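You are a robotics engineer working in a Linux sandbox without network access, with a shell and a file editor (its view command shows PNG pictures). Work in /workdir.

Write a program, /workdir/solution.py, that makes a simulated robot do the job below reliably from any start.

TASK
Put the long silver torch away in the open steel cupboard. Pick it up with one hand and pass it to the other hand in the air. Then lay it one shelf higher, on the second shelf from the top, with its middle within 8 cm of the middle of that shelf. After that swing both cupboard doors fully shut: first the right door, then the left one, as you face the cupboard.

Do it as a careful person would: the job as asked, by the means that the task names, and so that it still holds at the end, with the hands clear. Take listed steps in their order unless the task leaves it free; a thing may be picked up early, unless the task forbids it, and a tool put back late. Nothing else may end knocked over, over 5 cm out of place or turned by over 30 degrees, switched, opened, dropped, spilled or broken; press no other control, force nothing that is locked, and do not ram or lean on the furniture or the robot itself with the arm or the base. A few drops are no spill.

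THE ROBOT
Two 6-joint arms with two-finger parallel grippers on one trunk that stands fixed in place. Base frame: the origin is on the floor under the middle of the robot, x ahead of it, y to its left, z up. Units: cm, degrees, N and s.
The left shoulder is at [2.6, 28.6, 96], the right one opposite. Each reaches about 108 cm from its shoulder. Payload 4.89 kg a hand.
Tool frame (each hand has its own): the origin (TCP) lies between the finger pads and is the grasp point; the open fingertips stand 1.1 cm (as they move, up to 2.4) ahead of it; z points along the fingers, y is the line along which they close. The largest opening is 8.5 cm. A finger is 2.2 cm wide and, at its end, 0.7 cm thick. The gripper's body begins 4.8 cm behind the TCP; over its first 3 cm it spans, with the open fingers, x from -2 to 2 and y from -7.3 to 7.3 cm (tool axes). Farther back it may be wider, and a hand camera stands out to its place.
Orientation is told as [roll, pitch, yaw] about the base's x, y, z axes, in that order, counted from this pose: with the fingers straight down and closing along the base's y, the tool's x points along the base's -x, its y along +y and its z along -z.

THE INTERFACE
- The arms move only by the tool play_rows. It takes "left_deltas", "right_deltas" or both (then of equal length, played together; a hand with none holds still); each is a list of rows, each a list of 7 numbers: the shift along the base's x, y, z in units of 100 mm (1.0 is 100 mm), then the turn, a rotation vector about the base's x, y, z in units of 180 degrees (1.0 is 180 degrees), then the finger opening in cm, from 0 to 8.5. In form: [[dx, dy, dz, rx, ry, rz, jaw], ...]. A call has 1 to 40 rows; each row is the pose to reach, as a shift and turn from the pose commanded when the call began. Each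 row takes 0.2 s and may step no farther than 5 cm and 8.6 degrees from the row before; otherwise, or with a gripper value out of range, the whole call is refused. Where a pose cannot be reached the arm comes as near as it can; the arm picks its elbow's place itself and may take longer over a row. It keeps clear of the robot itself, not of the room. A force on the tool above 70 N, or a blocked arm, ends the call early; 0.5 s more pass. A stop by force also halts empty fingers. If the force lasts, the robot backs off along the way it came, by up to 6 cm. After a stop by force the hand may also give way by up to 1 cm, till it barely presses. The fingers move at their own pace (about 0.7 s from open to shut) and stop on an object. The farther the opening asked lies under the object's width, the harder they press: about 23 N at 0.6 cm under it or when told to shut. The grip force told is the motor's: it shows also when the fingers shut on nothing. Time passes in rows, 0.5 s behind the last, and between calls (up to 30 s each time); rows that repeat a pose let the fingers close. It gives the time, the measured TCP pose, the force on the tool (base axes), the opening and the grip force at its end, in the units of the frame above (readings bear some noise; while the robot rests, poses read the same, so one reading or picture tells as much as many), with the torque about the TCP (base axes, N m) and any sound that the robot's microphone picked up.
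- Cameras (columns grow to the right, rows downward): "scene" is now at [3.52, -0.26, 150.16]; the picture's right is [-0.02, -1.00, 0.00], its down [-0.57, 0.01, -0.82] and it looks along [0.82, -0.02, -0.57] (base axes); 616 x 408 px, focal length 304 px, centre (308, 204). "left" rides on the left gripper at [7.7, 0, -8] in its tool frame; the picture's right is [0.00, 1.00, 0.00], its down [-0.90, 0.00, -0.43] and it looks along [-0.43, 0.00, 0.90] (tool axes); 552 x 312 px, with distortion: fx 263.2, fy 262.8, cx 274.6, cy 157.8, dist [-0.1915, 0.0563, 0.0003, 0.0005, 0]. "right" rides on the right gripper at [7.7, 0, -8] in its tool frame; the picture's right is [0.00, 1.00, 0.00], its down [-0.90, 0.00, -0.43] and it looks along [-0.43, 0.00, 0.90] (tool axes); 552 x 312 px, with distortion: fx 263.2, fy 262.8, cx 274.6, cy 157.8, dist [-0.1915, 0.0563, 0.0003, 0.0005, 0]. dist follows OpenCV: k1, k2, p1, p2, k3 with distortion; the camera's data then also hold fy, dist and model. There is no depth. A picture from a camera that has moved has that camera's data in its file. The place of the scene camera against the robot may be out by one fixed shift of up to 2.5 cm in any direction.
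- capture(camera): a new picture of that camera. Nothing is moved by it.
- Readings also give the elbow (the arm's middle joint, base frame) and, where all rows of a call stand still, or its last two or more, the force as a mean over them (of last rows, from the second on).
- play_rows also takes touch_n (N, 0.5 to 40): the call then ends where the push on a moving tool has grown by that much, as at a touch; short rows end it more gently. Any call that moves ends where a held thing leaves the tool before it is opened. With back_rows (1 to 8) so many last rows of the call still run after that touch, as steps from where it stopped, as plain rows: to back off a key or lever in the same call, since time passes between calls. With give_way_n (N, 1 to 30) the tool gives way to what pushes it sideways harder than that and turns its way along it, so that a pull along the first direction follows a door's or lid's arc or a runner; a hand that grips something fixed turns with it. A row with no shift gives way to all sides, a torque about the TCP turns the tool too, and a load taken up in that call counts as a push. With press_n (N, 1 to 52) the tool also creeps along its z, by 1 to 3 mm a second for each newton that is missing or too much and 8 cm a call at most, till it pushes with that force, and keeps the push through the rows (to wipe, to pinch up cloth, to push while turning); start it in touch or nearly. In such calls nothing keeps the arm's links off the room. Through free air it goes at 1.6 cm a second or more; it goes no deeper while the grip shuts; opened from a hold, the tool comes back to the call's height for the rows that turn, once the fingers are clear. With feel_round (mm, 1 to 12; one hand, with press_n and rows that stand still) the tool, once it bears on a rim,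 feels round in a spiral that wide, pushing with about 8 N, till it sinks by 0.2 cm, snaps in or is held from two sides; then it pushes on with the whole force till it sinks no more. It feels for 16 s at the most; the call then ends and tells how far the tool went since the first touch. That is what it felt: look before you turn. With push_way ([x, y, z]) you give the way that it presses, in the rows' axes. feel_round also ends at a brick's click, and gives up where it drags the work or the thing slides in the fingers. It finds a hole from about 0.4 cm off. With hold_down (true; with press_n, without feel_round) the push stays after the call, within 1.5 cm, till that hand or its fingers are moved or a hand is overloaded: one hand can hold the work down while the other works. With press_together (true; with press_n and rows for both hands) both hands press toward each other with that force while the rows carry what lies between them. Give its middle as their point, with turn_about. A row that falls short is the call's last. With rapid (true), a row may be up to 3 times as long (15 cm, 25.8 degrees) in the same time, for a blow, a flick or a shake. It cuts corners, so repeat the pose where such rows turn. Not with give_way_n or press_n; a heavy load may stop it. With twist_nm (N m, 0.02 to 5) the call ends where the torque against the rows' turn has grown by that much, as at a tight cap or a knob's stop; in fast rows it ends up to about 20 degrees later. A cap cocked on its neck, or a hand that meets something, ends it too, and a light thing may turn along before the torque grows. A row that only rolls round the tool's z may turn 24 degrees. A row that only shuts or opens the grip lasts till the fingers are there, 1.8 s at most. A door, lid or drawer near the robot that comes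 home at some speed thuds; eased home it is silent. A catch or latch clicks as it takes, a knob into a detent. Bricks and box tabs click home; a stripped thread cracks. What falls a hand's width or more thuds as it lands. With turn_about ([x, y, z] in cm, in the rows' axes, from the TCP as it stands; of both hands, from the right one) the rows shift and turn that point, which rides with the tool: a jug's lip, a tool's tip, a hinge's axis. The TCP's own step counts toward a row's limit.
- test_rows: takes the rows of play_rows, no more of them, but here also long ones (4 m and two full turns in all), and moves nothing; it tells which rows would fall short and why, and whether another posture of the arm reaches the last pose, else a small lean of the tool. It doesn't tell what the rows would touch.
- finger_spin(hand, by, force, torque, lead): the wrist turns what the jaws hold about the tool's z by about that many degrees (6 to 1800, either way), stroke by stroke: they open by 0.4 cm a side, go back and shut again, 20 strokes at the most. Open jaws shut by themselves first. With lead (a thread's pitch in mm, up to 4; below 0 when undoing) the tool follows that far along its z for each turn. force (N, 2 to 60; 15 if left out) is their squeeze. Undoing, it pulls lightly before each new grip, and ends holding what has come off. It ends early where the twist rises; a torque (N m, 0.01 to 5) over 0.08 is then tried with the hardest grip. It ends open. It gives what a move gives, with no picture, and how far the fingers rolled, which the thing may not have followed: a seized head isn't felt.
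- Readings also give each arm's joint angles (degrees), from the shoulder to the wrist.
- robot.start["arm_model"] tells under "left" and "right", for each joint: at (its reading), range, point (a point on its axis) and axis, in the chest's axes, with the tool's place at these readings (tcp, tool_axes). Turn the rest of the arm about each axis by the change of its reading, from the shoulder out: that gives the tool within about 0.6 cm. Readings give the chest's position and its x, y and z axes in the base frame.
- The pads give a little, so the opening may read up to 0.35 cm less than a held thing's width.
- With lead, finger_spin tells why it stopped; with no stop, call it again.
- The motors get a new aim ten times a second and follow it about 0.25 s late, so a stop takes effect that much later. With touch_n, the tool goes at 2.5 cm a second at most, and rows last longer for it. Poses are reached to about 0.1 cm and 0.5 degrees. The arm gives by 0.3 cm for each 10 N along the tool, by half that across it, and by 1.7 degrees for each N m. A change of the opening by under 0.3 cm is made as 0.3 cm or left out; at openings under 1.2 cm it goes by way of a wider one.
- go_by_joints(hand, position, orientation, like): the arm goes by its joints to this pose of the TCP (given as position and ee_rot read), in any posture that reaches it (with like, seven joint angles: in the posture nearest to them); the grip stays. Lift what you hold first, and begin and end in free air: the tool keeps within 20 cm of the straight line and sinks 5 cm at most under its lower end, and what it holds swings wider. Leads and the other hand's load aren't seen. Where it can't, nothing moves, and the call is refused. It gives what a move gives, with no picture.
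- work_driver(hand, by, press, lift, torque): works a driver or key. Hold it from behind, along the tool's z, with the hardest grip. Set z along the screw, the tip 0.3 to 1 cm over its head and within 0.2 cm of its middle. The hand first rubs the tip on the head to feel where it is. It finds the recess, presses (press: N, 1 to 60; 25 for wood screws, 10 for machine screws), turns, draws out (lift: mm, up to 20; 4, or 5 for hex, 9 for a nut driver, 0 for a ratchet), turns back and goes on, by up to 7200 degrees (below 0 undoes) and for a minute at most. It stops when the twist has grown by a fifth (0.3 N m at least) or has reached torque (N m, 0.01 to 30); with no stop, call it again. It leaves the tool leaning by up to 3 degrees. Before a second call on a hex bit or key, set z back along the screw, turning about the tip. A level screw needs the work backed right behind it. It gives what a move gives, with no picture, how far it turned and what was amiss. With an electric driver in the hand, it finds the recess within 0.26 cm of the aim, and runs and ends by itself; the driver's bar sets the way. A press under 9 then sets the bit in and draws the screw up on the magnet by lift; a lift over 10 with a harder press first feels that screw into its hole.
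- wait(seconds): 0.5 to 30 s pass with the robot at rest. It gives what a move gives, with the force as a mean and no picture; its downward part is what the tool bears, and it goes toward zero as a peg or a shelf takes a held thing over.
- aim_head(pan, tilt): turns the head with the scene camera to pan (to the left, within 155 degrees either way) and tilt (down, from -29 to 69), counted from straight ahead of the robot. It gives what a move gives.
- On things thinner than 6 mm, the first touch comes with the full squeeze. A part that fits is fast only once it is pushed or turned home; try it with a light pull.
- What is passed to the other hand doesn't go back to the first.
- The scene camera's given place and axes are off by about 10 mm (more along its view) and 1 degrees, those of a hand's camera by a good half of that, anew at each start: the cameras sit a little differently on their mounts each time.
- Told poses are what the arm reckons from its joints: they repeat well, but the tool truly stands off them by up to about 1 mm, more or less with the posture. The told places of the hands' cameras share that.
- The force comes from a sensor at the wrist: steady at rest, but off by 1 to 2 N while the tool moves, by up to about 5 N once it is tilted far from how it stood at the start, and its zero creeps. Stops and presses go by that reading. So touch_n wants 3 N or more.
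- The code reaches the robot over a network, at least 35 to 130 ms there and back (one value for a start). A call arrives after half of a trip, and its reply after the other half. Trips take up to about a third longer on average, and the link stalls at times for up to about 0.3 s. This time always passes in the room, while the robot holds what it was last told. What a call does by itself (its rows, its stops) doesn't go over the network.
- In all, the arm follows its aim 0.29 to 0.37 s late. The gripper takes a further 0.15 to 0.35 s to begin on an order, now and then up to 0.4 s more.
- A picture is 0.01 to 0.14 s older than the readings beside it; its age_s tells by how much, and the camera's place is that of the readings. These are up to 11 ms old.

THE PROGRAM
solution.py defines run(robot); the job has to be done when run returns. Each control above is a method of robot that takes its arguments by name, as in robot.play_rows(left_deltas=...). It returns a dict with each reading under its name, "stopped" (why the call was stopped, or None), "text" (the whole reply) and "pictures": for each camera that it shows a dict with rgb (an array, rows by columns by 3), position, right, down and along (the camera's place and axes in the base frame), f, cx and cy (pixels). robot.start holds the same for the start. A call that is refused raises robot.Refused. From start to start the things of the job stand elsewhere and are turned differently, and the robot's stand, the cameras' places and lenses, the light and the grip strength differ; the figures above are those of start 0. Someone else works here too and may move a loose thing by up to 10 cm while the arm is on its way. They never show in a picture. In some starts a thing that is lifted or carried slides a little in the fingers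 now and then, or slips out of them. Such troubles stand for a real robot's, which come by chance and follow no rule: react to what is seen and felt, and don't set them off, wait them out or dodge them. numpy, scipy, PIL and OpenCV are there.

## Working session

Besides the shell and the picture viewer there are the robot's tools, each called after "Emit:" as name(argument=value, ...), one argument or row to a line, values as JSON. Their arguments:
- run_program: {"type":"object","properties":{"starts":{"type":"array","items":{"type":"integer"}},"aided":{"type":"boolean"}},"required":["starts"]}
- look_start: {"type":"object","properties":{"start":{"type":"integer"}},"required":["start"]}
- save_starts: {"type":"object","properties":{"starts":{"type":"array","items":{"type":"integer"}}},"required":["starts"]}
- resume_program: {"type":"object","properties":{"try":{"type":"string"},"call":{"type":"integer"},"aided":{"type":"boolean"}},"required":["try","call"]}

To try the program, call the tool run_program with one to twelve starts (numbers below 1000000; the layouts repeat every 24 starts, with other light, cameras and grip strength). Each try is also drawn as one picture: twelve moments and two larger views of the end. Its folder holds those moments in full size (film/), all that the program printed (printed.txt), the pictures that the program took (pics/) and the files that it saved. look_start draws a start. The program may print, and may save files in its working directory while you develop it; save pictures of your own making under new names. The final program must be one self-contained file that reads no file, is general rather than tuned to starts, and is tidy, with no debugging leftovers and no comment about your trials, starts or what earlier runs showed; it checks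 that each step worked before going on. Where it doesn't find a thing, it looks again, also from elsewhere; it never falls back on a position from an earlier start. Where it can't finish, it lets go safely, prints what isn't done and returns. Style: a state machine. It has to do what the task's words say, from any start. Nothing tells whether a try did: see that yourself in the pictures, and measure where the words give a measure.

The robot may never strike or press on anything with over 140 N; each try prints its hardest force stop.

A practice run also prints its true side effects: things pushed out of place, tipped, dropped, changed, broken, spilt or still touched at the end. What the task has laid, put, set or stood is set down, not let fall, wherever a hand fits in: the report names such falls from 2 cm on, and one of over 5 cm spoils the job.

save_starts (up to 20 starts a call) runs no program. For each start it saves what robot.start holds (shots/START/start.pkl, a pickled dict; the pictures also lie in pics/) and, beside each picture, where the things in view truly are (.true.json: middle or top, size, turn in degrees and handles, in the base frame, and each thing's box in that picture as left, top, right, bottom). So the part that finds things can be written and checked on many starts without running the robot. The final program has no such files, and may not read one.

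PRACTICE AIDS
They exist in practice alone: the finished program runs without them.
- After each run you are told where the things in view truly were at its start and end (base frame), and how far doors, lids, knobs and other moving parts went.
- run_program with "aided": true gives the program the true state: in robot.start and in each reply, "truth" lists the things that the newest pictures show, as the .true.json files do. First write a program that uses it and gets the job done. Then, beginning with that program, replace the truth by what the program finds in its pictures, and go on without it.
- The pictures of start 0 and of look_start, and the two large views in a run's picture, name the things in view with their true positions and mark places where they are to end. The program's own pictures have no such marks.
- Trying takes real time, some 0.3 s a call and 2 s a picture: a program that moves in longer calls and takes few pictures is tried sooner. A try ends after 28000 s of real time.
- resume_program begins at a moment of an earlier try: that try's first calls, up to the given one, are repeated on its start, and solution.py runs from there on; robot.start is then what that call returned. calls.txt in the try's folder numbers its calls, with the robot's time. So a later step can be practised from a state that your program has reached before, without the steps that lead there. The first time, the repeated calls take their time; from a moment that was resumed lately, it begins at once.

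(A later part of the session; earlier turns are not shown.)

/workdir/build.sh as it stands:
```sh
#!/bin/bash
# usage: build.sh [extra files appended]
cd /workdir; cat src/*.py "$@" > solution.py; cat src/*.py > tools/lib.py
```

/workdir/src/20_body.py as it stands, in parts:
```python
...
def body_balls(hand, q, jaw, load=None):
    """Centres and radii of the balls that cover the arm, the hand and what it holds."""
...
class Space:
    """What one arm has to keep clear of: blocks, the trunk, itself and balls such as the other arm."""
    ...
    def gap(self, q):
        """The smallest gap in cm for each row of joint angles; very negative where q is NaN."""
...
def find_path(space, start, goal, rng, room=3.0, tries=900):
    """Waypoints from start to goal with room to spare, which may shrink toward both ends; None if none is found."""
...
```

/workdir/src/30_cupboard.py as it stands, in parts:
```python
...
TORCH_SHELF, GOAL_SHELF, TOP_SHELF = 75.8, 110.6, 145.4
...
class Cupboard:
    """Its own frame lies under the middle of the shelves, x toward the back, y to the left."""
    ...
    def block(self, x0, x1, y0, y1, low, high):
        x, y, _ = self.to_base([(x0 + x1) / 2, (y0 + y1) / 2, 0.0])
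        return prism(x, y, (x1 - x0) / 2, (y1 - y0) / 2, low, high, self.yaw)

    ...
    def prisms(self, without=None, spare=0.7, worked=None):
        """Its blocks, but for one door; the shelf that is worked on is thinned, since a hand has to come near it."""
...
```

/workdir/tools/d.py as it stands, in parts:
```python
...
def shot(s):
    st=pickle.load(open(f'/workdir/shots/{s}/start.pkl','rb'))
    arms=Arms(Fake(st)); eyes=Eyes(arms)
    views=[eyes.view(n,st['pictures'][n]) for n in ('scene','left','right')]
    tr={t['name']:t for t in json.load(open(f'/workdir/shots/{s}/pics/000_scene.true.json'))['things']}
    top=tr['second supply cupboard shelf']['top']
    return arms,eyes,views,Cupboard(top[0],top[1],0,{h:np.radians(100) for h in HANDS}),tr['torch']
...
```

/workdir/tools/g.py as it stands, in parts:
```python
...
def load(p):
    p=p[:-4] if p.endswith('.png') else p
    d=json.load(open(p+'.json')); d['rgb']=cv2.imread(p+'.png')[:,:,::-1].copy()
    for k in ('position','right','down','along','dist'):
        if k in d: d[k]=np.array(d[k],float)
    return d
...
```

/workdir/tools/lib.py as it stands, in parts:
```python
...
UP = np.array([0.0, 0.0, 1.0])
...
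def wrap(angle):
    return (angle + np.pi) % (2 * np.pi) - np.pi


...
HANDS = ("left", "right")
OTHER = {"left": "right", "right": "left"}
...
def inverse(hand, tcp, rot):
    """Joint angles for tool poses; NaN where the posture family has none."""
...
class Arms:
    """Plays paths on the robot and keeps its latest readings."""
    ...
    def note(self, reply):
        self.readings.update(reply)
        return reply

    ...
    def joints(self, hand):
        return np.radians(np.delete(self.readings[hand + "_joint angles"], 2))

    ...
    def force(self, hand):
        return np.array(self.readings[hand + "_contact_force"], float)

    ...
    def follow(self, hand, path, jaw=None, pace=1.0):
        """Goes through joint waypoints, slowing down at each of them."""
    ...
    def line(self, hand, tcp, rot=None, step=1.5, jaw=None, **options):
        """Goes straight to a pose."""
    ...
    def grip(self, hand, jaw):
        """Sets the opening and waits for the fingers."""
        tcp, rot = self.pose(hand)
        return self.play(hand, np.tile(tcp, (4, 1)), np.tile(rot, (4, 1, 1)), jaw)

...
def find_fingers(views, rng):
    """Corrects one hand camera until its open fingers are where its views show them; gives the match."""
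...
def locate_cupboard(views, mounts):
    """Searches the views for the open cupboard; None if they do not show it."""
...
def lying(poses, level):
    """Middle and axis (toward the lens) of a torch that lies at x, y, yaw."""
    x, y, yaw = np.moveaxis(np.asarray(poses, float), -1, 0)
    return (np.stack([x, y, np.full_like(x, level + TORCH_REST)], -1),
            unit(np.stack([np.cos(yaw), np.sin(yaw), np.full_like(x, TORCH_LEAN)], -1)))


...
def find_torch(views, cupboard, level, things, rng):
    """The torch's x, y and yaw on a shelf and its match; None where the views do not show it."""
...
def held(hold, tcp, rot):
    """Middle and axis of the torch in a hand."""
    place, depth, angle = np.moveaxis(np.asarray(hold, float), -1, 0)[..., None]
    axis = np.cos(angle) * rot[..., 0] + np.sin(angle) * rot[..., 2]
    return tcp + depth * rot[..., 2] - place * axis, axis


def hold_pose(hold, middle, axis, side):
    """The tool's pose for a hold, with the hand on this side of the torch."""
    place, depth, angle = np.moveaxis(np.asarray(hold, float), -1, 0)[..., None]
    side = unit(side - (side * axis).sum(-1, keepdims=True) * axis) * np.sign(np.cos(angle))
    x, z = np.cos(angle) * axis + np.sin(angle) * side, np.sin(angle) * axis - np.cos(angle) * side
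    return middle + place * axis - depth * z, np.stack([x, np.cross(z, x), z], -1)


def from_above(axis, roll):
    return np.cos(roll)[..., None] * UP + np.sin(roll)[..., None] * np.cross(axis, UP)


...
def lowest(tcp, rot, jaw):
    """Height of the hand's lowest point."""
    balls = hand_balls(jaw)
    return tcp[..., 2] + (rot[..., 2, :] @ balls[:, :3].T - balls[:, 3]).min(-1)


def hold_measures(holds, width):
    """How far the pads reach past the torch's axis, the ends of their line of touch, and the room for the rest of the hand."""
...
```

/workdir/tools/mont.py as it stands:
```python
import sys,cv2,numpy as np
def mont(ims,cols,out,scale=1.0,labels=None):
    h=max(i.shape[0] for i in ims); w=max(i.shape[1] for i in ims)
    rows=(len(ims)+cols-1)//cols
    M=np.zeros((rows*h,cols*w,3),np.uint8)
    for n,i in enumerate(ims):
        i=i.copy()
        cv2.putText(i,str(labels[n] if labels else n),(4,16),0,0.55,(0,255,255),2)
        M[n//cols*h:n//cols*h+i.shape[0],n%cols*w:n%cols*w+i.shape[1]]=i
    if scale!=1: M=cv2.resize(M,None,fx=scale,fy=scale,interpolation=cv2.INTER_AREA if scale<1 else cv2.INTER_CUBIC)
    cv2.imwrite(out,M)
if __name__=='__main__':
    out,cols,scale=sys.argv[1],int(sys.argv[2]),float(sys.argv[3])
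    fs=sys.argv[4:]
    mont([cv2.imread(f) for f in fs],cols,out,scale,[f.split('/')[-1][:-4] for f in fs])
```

```bash
cd /workdir && cat > tools/t_place.py <<'E'
from d import *
things=pickle.load(open('/workdir/dev/things.pkl','rb'))
rng=np.random.default_rng(0)
def cands(hand,cup,th,N,width,jaw,lo,hi,maxtilt):
    level=GOAL_SHELF
    tilt=rng.uniform(-maxtilt,maxtilt,N); flip=rng.integers(2,size=N)
    holds=np.column_stack([rng.uniform(lo,hi,N),np.zeros(N),np.where(flip,np.pi-tilt,tilt)])
    roll=rng.uniform(-.3,.3,N)
    r=rng.uniform(0,9,N); an=rng.uniform(0,6.283,N)
    pose=np.column_stack([cup.x+r*np.cos(an),cup.y+r*np.sin(an),rng.uniform(-np.pi,np.pi,N)])
    m,a=lying(pose,level); side=from_above(a,roll)
    tcp,rot=hold_pose(holds,m,a,side)
    low=np.minimum(lowest(tcp,rot,width),lowest(tcp,rot,jaw))
    holds[:,1]=np.maximum((level+0.45-low)/-rot[:,2,2],0.6)
    tcp,rot=hold_pose(holds,m,a,side)
    bite,ends,room=hold_measures(holds,width)
    ok=(bite>0.9)&(room>0.4)&(ends[:,0]>(-8.3 if width<4 else 4.0))&(ends[:,1]<(2.0 if width<4 else 8.3))&(ends[:,1]-ends[:,0]>1.5)
    q=inverse(hand,tcp,rot); q[~ok]=np.nan
    g=Space(hand,cup.prisms(worked=level)+th,jaw).gap(q)
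    g=np.minimum(g,Space(hand,cup.prisms(worked=level)+th,jaw).gap(inverse(hand,tcp+3*UP,rot)))
    return holds,roll,r,g,q,tilt
seen=set()
for s in range(24):
    arms,eyes,views,cup,t=shot(s)
    if (cup.x,cup.y) in seen: continue
    seen.add((cup.x,cup.y))
    out=f'{s:2d} {cup.x} {cup.y}'.ljust(16)
    for hand in HANDS:
        out+=' | '+hand[0]
        for width,jaw,lo,hi in ((3.0,4.6,-7,-4.5),(3.0,4.6,-1.5,0.5),(4.4,6.0,5.3,6.8)):
            holds,roll,r,g,q,tilt=cands(hand,cup,things[s],30000,width,jaw,lo,hi,1.15)
            ok=g>1.5
            if ok.any():
                k=np.argmin(np.where(ok,np.maximum(r,1.5)+np.abs(tilt),99))
                out+=f' n={ok.sum():4d} s{holds[k,0]:4.1f} t{np.degrees(tilt[k]):3.0f} d{r[k]:.1f};'
            else: out+=f' none {g.max():5.1f}'.ljust(23)+';'
    print(out)
E
cd tools && python t_place.py
```

```text
 0 98.5 0.0      | l n= 293 s-6.9 t 34 d0.2; n= 353 s-0.6 t 38 d1.0; n= 498 s 6.6 t-40 d1.3; | r n= 278 s-4.6 t 35 d0.8; n= 297 s-0.5 t 39 d0.4; n= 475 s 6.2 t-40 d0.2;
 3 103.5 -5.0    | l n=  78 s-6.0 t 45 d0.0; n=  32 s-0.8 t 55 d3.0; n= 131 s 5.9 t-49 d0.6; | r n= 177 s-5.9 t 36 d1.4; n= 173 s-1.2 t 43 d0.8; n= 357 s 5.9 t-41 d0.3;
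 4 98.5 30.0     | l n= 555 s-4.9 t 35 d0.4; n=1054 s-1.2 t 34 d1.5; n=1061 s 5.3 t 33 d0.9; | r none  -5.8            ; none -99.0            ; none -99.0            ;
 5 98.5 5.0      | l n= 269 s-6.8 t 35 d0.0; n= 337 s-0.3 t 34 d0.5; n= 467 s 5.9 t-40 d1.3; | r n= 182 s-5.2 t 35 d0.1; n= 169 s-1.0 t 44 d0.8; n= 357 s 6.4 t-42 d1.2;
 6 98.5 10.0     | l n= 341 s-6.7 t 34 d0.5; n= 540 s 0.0 t 34 d0.4; n= 595 s 6.4 t-40 d0.9; | r n=  90 s-5.2 t 39 d0.3; n=  73 s-0.5 t 49 d1.2; n= 166 s 6.4 t-44 d0.5;
 7 93.5 0.0      | l n= 293 s-6.0 t 33 d1.2; n= 510 s-1.1 t 35 d1.3; n= 558 s 6.6 t-40 d0.2; | r n= 409 s-6.4 t 35 d0.6; n= 729 s-0.9 t 34 d0.1; n= 762 s 6.7 t-40 d1.3;
12 98.5 -5.0     | l n= 128 s-5.1 t 36 d0.7; n=  95 s-0.7 t 42 d2.3; n= 237 s 5.4 t-41 d0.4; | r n= 334 s-6.0 t 34 d1.3; n= 526 s-1.3 t 34 d1.5; n= 635 s 6.5 t-39 d0.0;
14 103.5 5.0     | l n= 174 s-4.8 t 35 d0.9; n= 127 s-1.5 t 54 d1.8; n= 344 s 6.0 t-41 d0.6; | r n=  70 s-6.7 t 42 d0.2; n=  24 s 0.4 t 56 d4.6; n= 139 s 6.5 t-48 d1.0;
20 108.5 30.0    | l n= 250 s-6.8 t 34 d0.8; n= 242 s-0.5 t 43 d1.0; n= 429 s 6.5 t-40 d0.3; | r none -99.0            ; none -99.0            ; none -99.0            ;
```

```bash
cd /workdir && cat > dev/explore2.py <<'E'

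def run(robot):
    np.set_printoptions(precision=2, suppress=True)
    arms = Arms(robot); rng = np.random.default_rng(0)
    tr = {t['name']: t for t in robot.start['truth']}
    top = tr['second supply cupboard shelf']['top']
    cup = Cupboard(top[0], top[1], 0, {h: np.radians(100) for h in HANDS})
    hand = 'left'
    things = [cup.block(-14, 11, 18, 34, 75, 89), cup.block(-20, 20, 14, 42, 110, 119)]
    def torch():
        r = arms.note(robot.capture(camera=hand))
        t = [t for t in r['truth'] if t['name'] == 'torch']
        return t[0] if t else None
    t = tr['torch']
    for place, width, jaw in ((-1.0, 3.0, 5.0), (-6.0, 3.0, 5.0), (6.0, 4.4, 6.4), (-4.0, 3.0, 5.0)):
        oc, orad = body_balls(OTHER[hand], arms.joints(OTHER[hand]), 8.5)
        sp = Space(hand, cup.prisms(worked=TORCH_SHELF) + things, jaw, balls=np.column_stack([oc, orad + 2]))
        m, a = lying([t['centre'][0], t['centre'][1], np.radians(t['yaw'])], TORCH_SHELF)
        best = None
        for ang in np.radians([30, 150, -30, 210]):
            hold = np.array([place, 0.0, ang]); side = from_above(a, np.array(0.0))
            tcp, rot = hold_pose(hold, m, a, side)
            hold[1] = max((TORCH_SHELF + 0.3 - lowest(tcp, rot, width)) / -rot[2, 2], 0.6)
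            tcp, rot = hold_pose(hold, m, a, side)
            g = min(sp.gap(inverse(hand, tcp, rot)), sp.gap(inverse(hand, tcp + 8 * UP, rot)))
            if best is None or g > best[0]: best = (g, hold, tcp, rot)
        g, hold, tcp, rot = best
        print('---- hold', hold, 'gap', g)
        if g < 0.5: continue
        path = find_path(sp, arms.joints(hand), inverse(hand, tcp + 8 * UP, rot), rng)
        print(arms.follow(hand, path, jaw))
        r = robot.wait(seconds=0.6); f0, t0 = np.array(r[hand + '_mean force']), np.array(r[hand + '_torque'])
        print(arms.line(hand, tcp), arms.force(hand), arms.pose(hand)[0] - tcp)
        print(arms.grip(hand, 0.0), arms.width(hand), arms.readings[hand + '_grasp_force'], arms.force(hand))
        print(arms.line(hand, tcp + 8 * UP, step=1.0), arms.width(hand))
        for i in range(2):
            r = arms.note(robot.wait(seconds=2.0)); f, tq = np.array(r[hand + '_mean force']) - f0, np.array(r[hand + '_torque']) - t0
            t = torch()
            print('force', f, 'torque', (tq * 100), 'expected', held(hold, *arms.pose(hand))[0], 'true', t['centre'], t['yaw'], t['tilt'], t['foot_top_z'], 'axis', a, arms.width(hand))
        print(arms.line(hand, tcp + 1.0 * UP, step=1.0))
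        print(arms.line(hand, tcp - 1.0 * UP, step=0.2, touch_n=4.0), arms.pose(hand)[0] - tcp, arms.force(hand) - f0)
        print(arms.readings['text'])
        print(arms.grip(hand, jaw))
        t = torch(); print('released', t['centre'], t['yaw'])
        print(arms.line(hand, tcp + 8 * UP))
        robot.wait(seconds=4.0)
        t = torch(); print('later', t['centre'], t['yaw'], arms.readings['clock'])
E
./build.sh dev/explore2.py
```

```text
(no output)
```

Emit:
run_program(
  starts=[23],
  aided=true,
)

```text
start 23: the program ran to its end; ended at 91 s after 48 calls; force stops 0; side effects: none; picture: runs/007_start23/film.png
truly, at the start (base frame, cm): torch middle [83.2, 6.3, 78.0], turned -26.0 degrees; second supply cupboard shelf top [98.5, 0.0, 110.6], turned -90.0 degrees; right supply cupboard door middle [53.8, -45.2, 92.0], turned to 100.0 degrees (shut 0.0, open 105.0); left supply cupboard door middle [53.8, 45.2, 92.0], turned to 100.0 degrees (shut 0.0, open 105.0); masking tape middle [85.4, 22.1, 116.8], turned -78.0 degrees; masking tape middle [85.4, 22.1, 114.3], turned -78.0 degrees; masking tape middle [85.4, 22.1, 111.8], turned -78.0 degrees
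truly, at the end (base frame, cm): torch middle [83.4, 6.5, 78.0], turned -27.0 degrees; second supply cupboard shelf top [98.5, 0.0, 110.6], turned -90.0 degrees; right supply cupboard door middle [53.8, -45.2, 92.0], turned to 100.0 degrees (shut 0.0, open 105.0); left supply cupboard door middle [53.8, 45.2, 92.0], turned to 100.0 degrees (shut 0.0, open 105.0); parts bin middle [97.0, 26.0, 82.1], turned -90.0 degrees; masking tape middle [85.4, 22.1, 111.8], turned -78.0 degrees; lid middle [83.1, 8.9, 56.4], turned -101.0 degrees; lid middle [83.1, 17.5, 56.4], turned -78.0 degrees; masking tape middle [85.4, 22.1, 114.3], turned -78.0 degrees; lid middle [83.1, -3.1, 56.4], turned -105.0 degrees; masking tape middle [85.4, 22.1, 116.8], turned -78.0 degrees; lacing cord spool middle [98.5, -19.0, 79.7], turned 0.0 degrees; lid middle [83.4, 29.7, 56.4], turned -84.0 degrees; masking tape middle [85.4, 35.3, 111.8], turned -96.0 degrees; lid middle [83.2, -15.5, 56.4], turned -101.0 degrees; penetrating oil can middle [83.1, 8.9, 49.2], turned -101.0 degrees
truly, parts that move: right supply cupboard door turns from 0 (shut) to 105 (open) degrees: 100 at the start, 100 to 100 on the way, 100 at the end; left supply cupboard door turns from 0 (shut) to 105 (open) degrees: 100 at the start, 100 to 100 on the way, 100 at the end
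 47.5, 0.0, 95.2, 175.4, 82.7, 169.0]
left_elbow: [36.51, 34.48, 124.67]
right_position: [35.16, -16.49, 129.09]
right_ee_rot: [-0.1, -0.2, 0.0]
right_contact_force: [0.1, 0.4, 0.1]
right_torque: [-0.06, 0.03, 0.0]
right_gripper_width: 8.53
right_grasp_force: 0.0
right_joint angles: [21.0, -13.0, 0.0, 79.1, 66.3, 90.1, 21.0]
right_elbow: [-3.21, -44.81, 137.4]
left joints allow a turn about the tool's z of: [340.0, 0.0]
chest position: [0.0, 0.0, 96.01]
chest axes: [[1.0, 0.0, 0.0], [0.0, 1.0, 0.0], [0.0, 0.0, 1.0]]
head pan, tilt: [-1.3, 36.5]
stopped in row 9 (left hand): the force on the tool changed by as much as was asked; the commanded pose now lies on the row's line, as far along as the tool got
None
released [83.3, 6.4, 78.0] -27.0
None
later [83.3, 6.4, 78.0] -27.0 58.4
---- hold [6.   0.6  0.52] gap -3.3145502567291256
---- hold [-4.    1.36  0.52] gap 2.8156231689453124
None
None [ 0.9 -1.3 -2. ] [-0.01 -0.08  0.08]
None 2.99 39.4 [ 0.6 -1.1 -2. ]
None 2.99
force [ 0.47  0.22 -2.4 ] torque [ 1. 13. -3.] expected [83.25  6.46 85.74] true [83.3, 6.5, 85.9] -27.0 0 [83.7, 88.2] axis [ 0.89 -0.45  0.06] 2.99
force [ 0.44  0.2  -2.41] torque [-1. 17. -5.] expected [83.25  6.46 85.74] true [83.3, 6.5, 85.9] -27.0 0 [83.7, 88.2] axis [ 0.89 -0.45  0.06] 2.99
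None
stopped in row 8 (left hand): the force on the tool changed by as much as was asked; the commanded pose now lies on the row's line, as far along as the tool got [0.03 0.02 0.08] [-0.08  0.07  0.72]
clock: 82.1
left_position: [79.11, 8.57, 78.77]
left_ee_rot: [-0.1, 33.0, 152.8]
left_contact_force: [0.4, -1.5, -1.3]
left_torque: [0.13, -0.01, 0.09]
left_gripper_width: 2.99
left_grasp_force: 40.1
left_joint angles: [12.6, 49.2, 0.0, 90.7, 172.1, 82.2, 167.7]
left_elbow: [37.27, 34.3, 123.7]
right_position: [35.16, -16.49, 129.09]
right_ee_rot: [-0.1, -0.2, 0.1]
right_contact_force: [0.5, 0.5, -0.1]
right_torque: [-0.06, 0.08, 0.0]
right_gripper_width: 8.53
right_grasp_force: 0.1
right_joint angles: [21.0, -13.0, 0.0, 79.1, 66.3, 90.1, 20.9]
right_elbow: [-3.21, -44.81, 137.4]
left joints allow a turn about the tool's z of: [340.0, 0.0]
chest position: [0.0, 0.0, 96.01]
chest axes: [[1.0, 0.0, 0.0], [0.0, 1.0, 0.0], [0.0, 0.0, 1.0]]
head pan, tilt: [-1.3, 36.5]
stopped in row 8 (left hand): the force on the tool changed by as much as was asked; the commanded pose now lies on the row's line, as far along as the tool got
None
released [83.4, 6.5, 78.0] -27.0
None
later [83.4, 6.5, 78.0] -27.0 86.1
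```

```bash
cd /workdir && grep -v -E '^(left_|right_|chest|head pan|left joints|clock)' runs/007_start23/printed.txt | cut -c1-260
```

```text
---- hold [-1.    1.15  0.52] gap 2.4393739700317383
None
None [ 0.6 -1.7 -1.6] [-0.01 -0.03 -0.02]
None 2.96 39.6 [ 0.5 -1.6 -1.3]
None 2.96
force [ 0.05  0.68 -3.  ] torque [-10.   0.  -6.] expected [83.19  6.26 85.79] true [83.2, 6.3, 86.0] -26.0 1 [83.7, 88.3] axis [ 0.9  -0.44  0.06] 2.96
force [ 0.08  0.69 -3.  ] torque [-7.  2. -4.] expected [83.19  6.26 85.79] true [83.2, 6.3, 86.0] -26.0 1 [83.7, 88.3] axis [ 0.9  -0.44  0.06] 2.96
None
stopped in row 9 (left hand): the force on the tool changed by as much as was asked; the commanded pose now lies on the row's line, as far along as the tool got [0.05 0.02 0.01] [0.12 0.86 1.45]
stopped in row 9 (left hand): the force on the tool changed by as much as was asked; the commanded pose now lies on the row's line, as far along as the tool got
None
released [83.2, 6.4, 78.0] -26.0
None
later [83.2, 6.4, 78.0] -26.0 29.7
---- hold [-6.    1.49  0.52] gap 2.8156231689453124
None
None [ 0.7 -2.1 -1.5] [ 0.02 -0.01  0.06]
None 2.99 39.2 [ 1.  -2.  -1.2]
None 2.99
force [-0.71  0.44 -2.86] torque [1. 0. 0.] expected [83.21  6.41 85.7 ] true [83.2, 6.4, 85.9] -27.0 1 [83.6, 88.2] axis [ 0.9  -0.44  0.06] 2.99
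force [-0.7   0.43 -2.89] torque [-2.  4. -2.] expected [83.21  6.41 85.7 ] true [83.2, 6.4, 85.9] -27.0 1 [83.6, 88.2] axis [ 0.9  -0.44  0.06] 2.99
None
stopped in row 9 (left hand): the force on the tool changed by as much as was asked; the commanded pose now lies on the row's line, as far along as the tool got [ 0.03 -0.04  0.04] [-0.36  0.48  0.2 ]
stopped in row 9 (left hand): the force on the tool changed by as much as was asked; the commanded pose now lies on the row's line, as far along as the tool got
None
released [83.3, 6.4, 78.0] -27.0
None
later [83.3, 6.4, 78.0] -27.0 58.4
---- hold [6.   0.6  0.52] gap -3.3145502567291256
---- hold [-4.    1.36  0.52] gap 2.8156231689453124
None
None [ 0.9 -1.3 -2. ] [-0.01 -0.08  0.08]
None 2.99 39.4 [ 0.6 -1.1 -2. ]
None 2.99
force [ 0.47  0.22 -2.4 ] torque [ 1. 13. -3.] expected [83.25  6.46 85.74] true [83.3, 6.5, 85.9] -27.0 0 [83.7, 88.2] axis [ 0.89 -0.45  0.06] 2.99
force [ 0.44  0.2  -2.41] torque [-1. 17. -5.] expected [83.25  6.46 85.74] true [83.3, 6.5, 85.9] -27.0 0 [83.7, 88.2] axis [ 0.89 -0.45  0.06] 2.99
None
stopped in row 8 (left hand): the force on the tool changed by as much as was asked; the commanded pose now lies on the row's line, as far along as the tool got [0.03 0.02 0.08] [-0.08  0.07  0.72]
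stopped in row 8 (left hand): the force on the tool changed by as much as was asked; the commanded pose now lies on the row's line, as far along as the tool got
None
released [83.4, 6.5, 78.0] -27.0
None
later [83.4, 6.5, 78.0] -27.0 86.1
```

View /workdir/runs/007_start23/film.png

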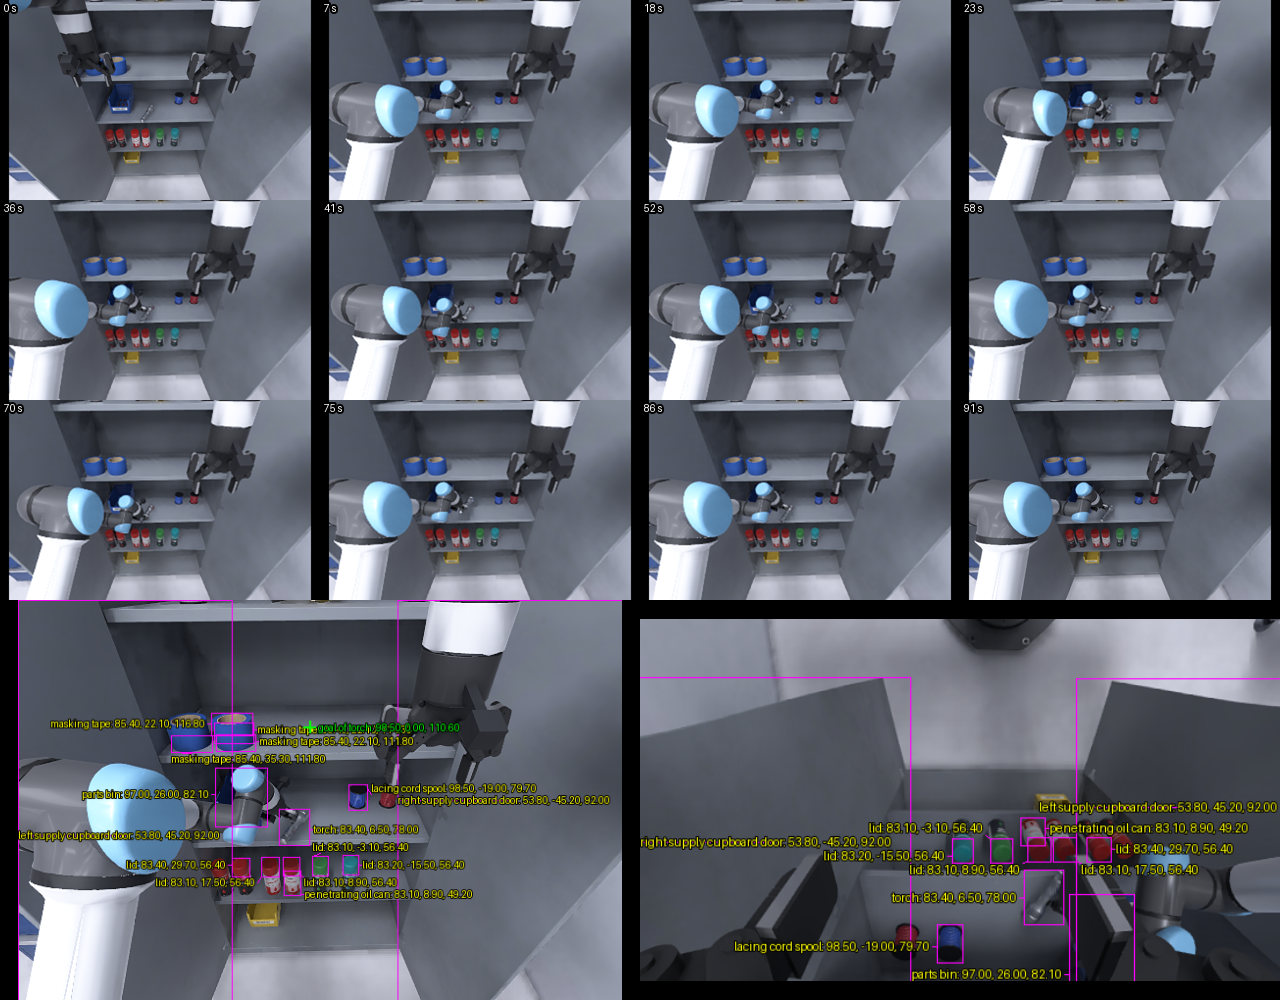

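```bash
cd /workdir && cat > tools/t_thr.py <<'E'
from d import *
things=pickle.load(open('/workdir/dev/things.pkl','rb'))
rng=np.random.default_rng(0)
for s in range(int(sys.argv[1]),24,2):
    arms,eyes,views,cup,t=shot(s)
    for v in views[1:]: find_fingers([v],rng)
    c=locate_cupboard(views,eyes.mounts)
    out=f'{s:2d}'
    t0=time.time()
    p,m=find_torch(views[:1],c,TORCH_SHELF,things[s],rng)
    out+=f' scene only err {np.hypot(*(p[:2]-t["centre"][:2])):.1f} yaw {np.degrees(wrap(p[2]-np.radians(t["yaw"]))):.0f} m {np.round(m,2)} t {time.time()-t0:.1f}'
    p,m=find_torch(views[:1],c,GOAL_SHELF,things[s],rng)
    out+=f' | empty {np.round(m,2)}'
    print(out,flush=True)
E
cd tools && (OMP_NUM_THREADS=1 python t_thr.py 0 > /tmp/a.txt & OMP_NUM_THREADS=1 python t_thr.py 1 > /tmp/b.txt; wait; sort -n /tmp/a.txt /tmp/b.txt); ls ../runs/004_start4/pics | head -40
```

```text
 0 scene only err 1.0 yaw -2 m [0.66] t 0.7 | empty [0.26]
 1 scene only err 1.4 yaw 5 m [0.62] t 0.6 | empty [0.27]
 2 scene only err 0.3 yaw 0 m [0.51] t 0.6 | empty [0.17]
 3 scene only err 1.1 yaw 0 m [0.63] t 0.6 | empty [0.28]
 4 scene only err 0.7 yaw 1 m [0.37] t 0.6 | empty [0.27]
 5 scene only err 1.3 yaw -0 m [0.53] t 0.6 | empty [0.27]
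 6 scene only err 0.1 yaw 1 m [0.47] t 0.6 | empty [0.22]
 7 scene only err 29.1 yaw -6 m [0.34] t 0.6 | empty [0.36]
 8 scene only err 0.7 yaw -3 m [0.41] t 0.6 | empty [0.33]
 9 scene only err 1.7 yaw -4 m [0.47] t 0.6 | empty [0.26]
10 scene only err 41.1 yaw -175 m [0.36] t 0.6 | empty [0.25]
11 scene only err 0.4 yaw 1 m [0.49] t 0.6 | empty [0.24]
12 scene only err 0.5 yaw -179 m [0.43] t 0.6 | empty [0.18]
13 scene only err 1.3 yaw 2 m [0.57] t 0.6 | empty [0.26]
14 scene only err 1.1 yaw -2 m [0.83] t 0.6 | empty [0.47]
15 scene only err 0.0 yaw 2 m [0.63] t 0.6 | empty [0.29]
16 scene only err 1.2 yaw -1 m [0.66] t 0.6 | empty [0.29]
17 scene only err 0.8 yaw -1 m [0.39] t 0.6 | empty [0.43]
18 scene only err 0.5 yaw 1 m [0.51] t 0.6 | empty [0.33]
19 scene only err 0.8 yaw -4 m [0.68] t 0.6 | empty [0.38]
20 scene only err 0.3 yaw 4 m [0.52] t 0.6 | empty [0.26]
21 scene only err 1.1 yaw -0 m [0.6] t 0.6 | empty [0.22]
22 scene only err 0.3 yaw -1 m [0.43] t 0.6 | empty [0.31]
23 scene only err 0.9 yaw -169 m [0.44] t 0.6 | empty [0.23]
000_left.json
000_left.png
000_right.json
000_right.png
000_scene.json
000_scene.png
003_scene.json
003_scene.png
005_scene.json
005_scene.png
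007_scene.json
007_scene.png
009_scene.json
009_scene.png
011_scene.json
011_scene.png
013_scene.json
013_scene.png
015_scene.json
015_scene.png
017_scene.json
017_scene.png
```

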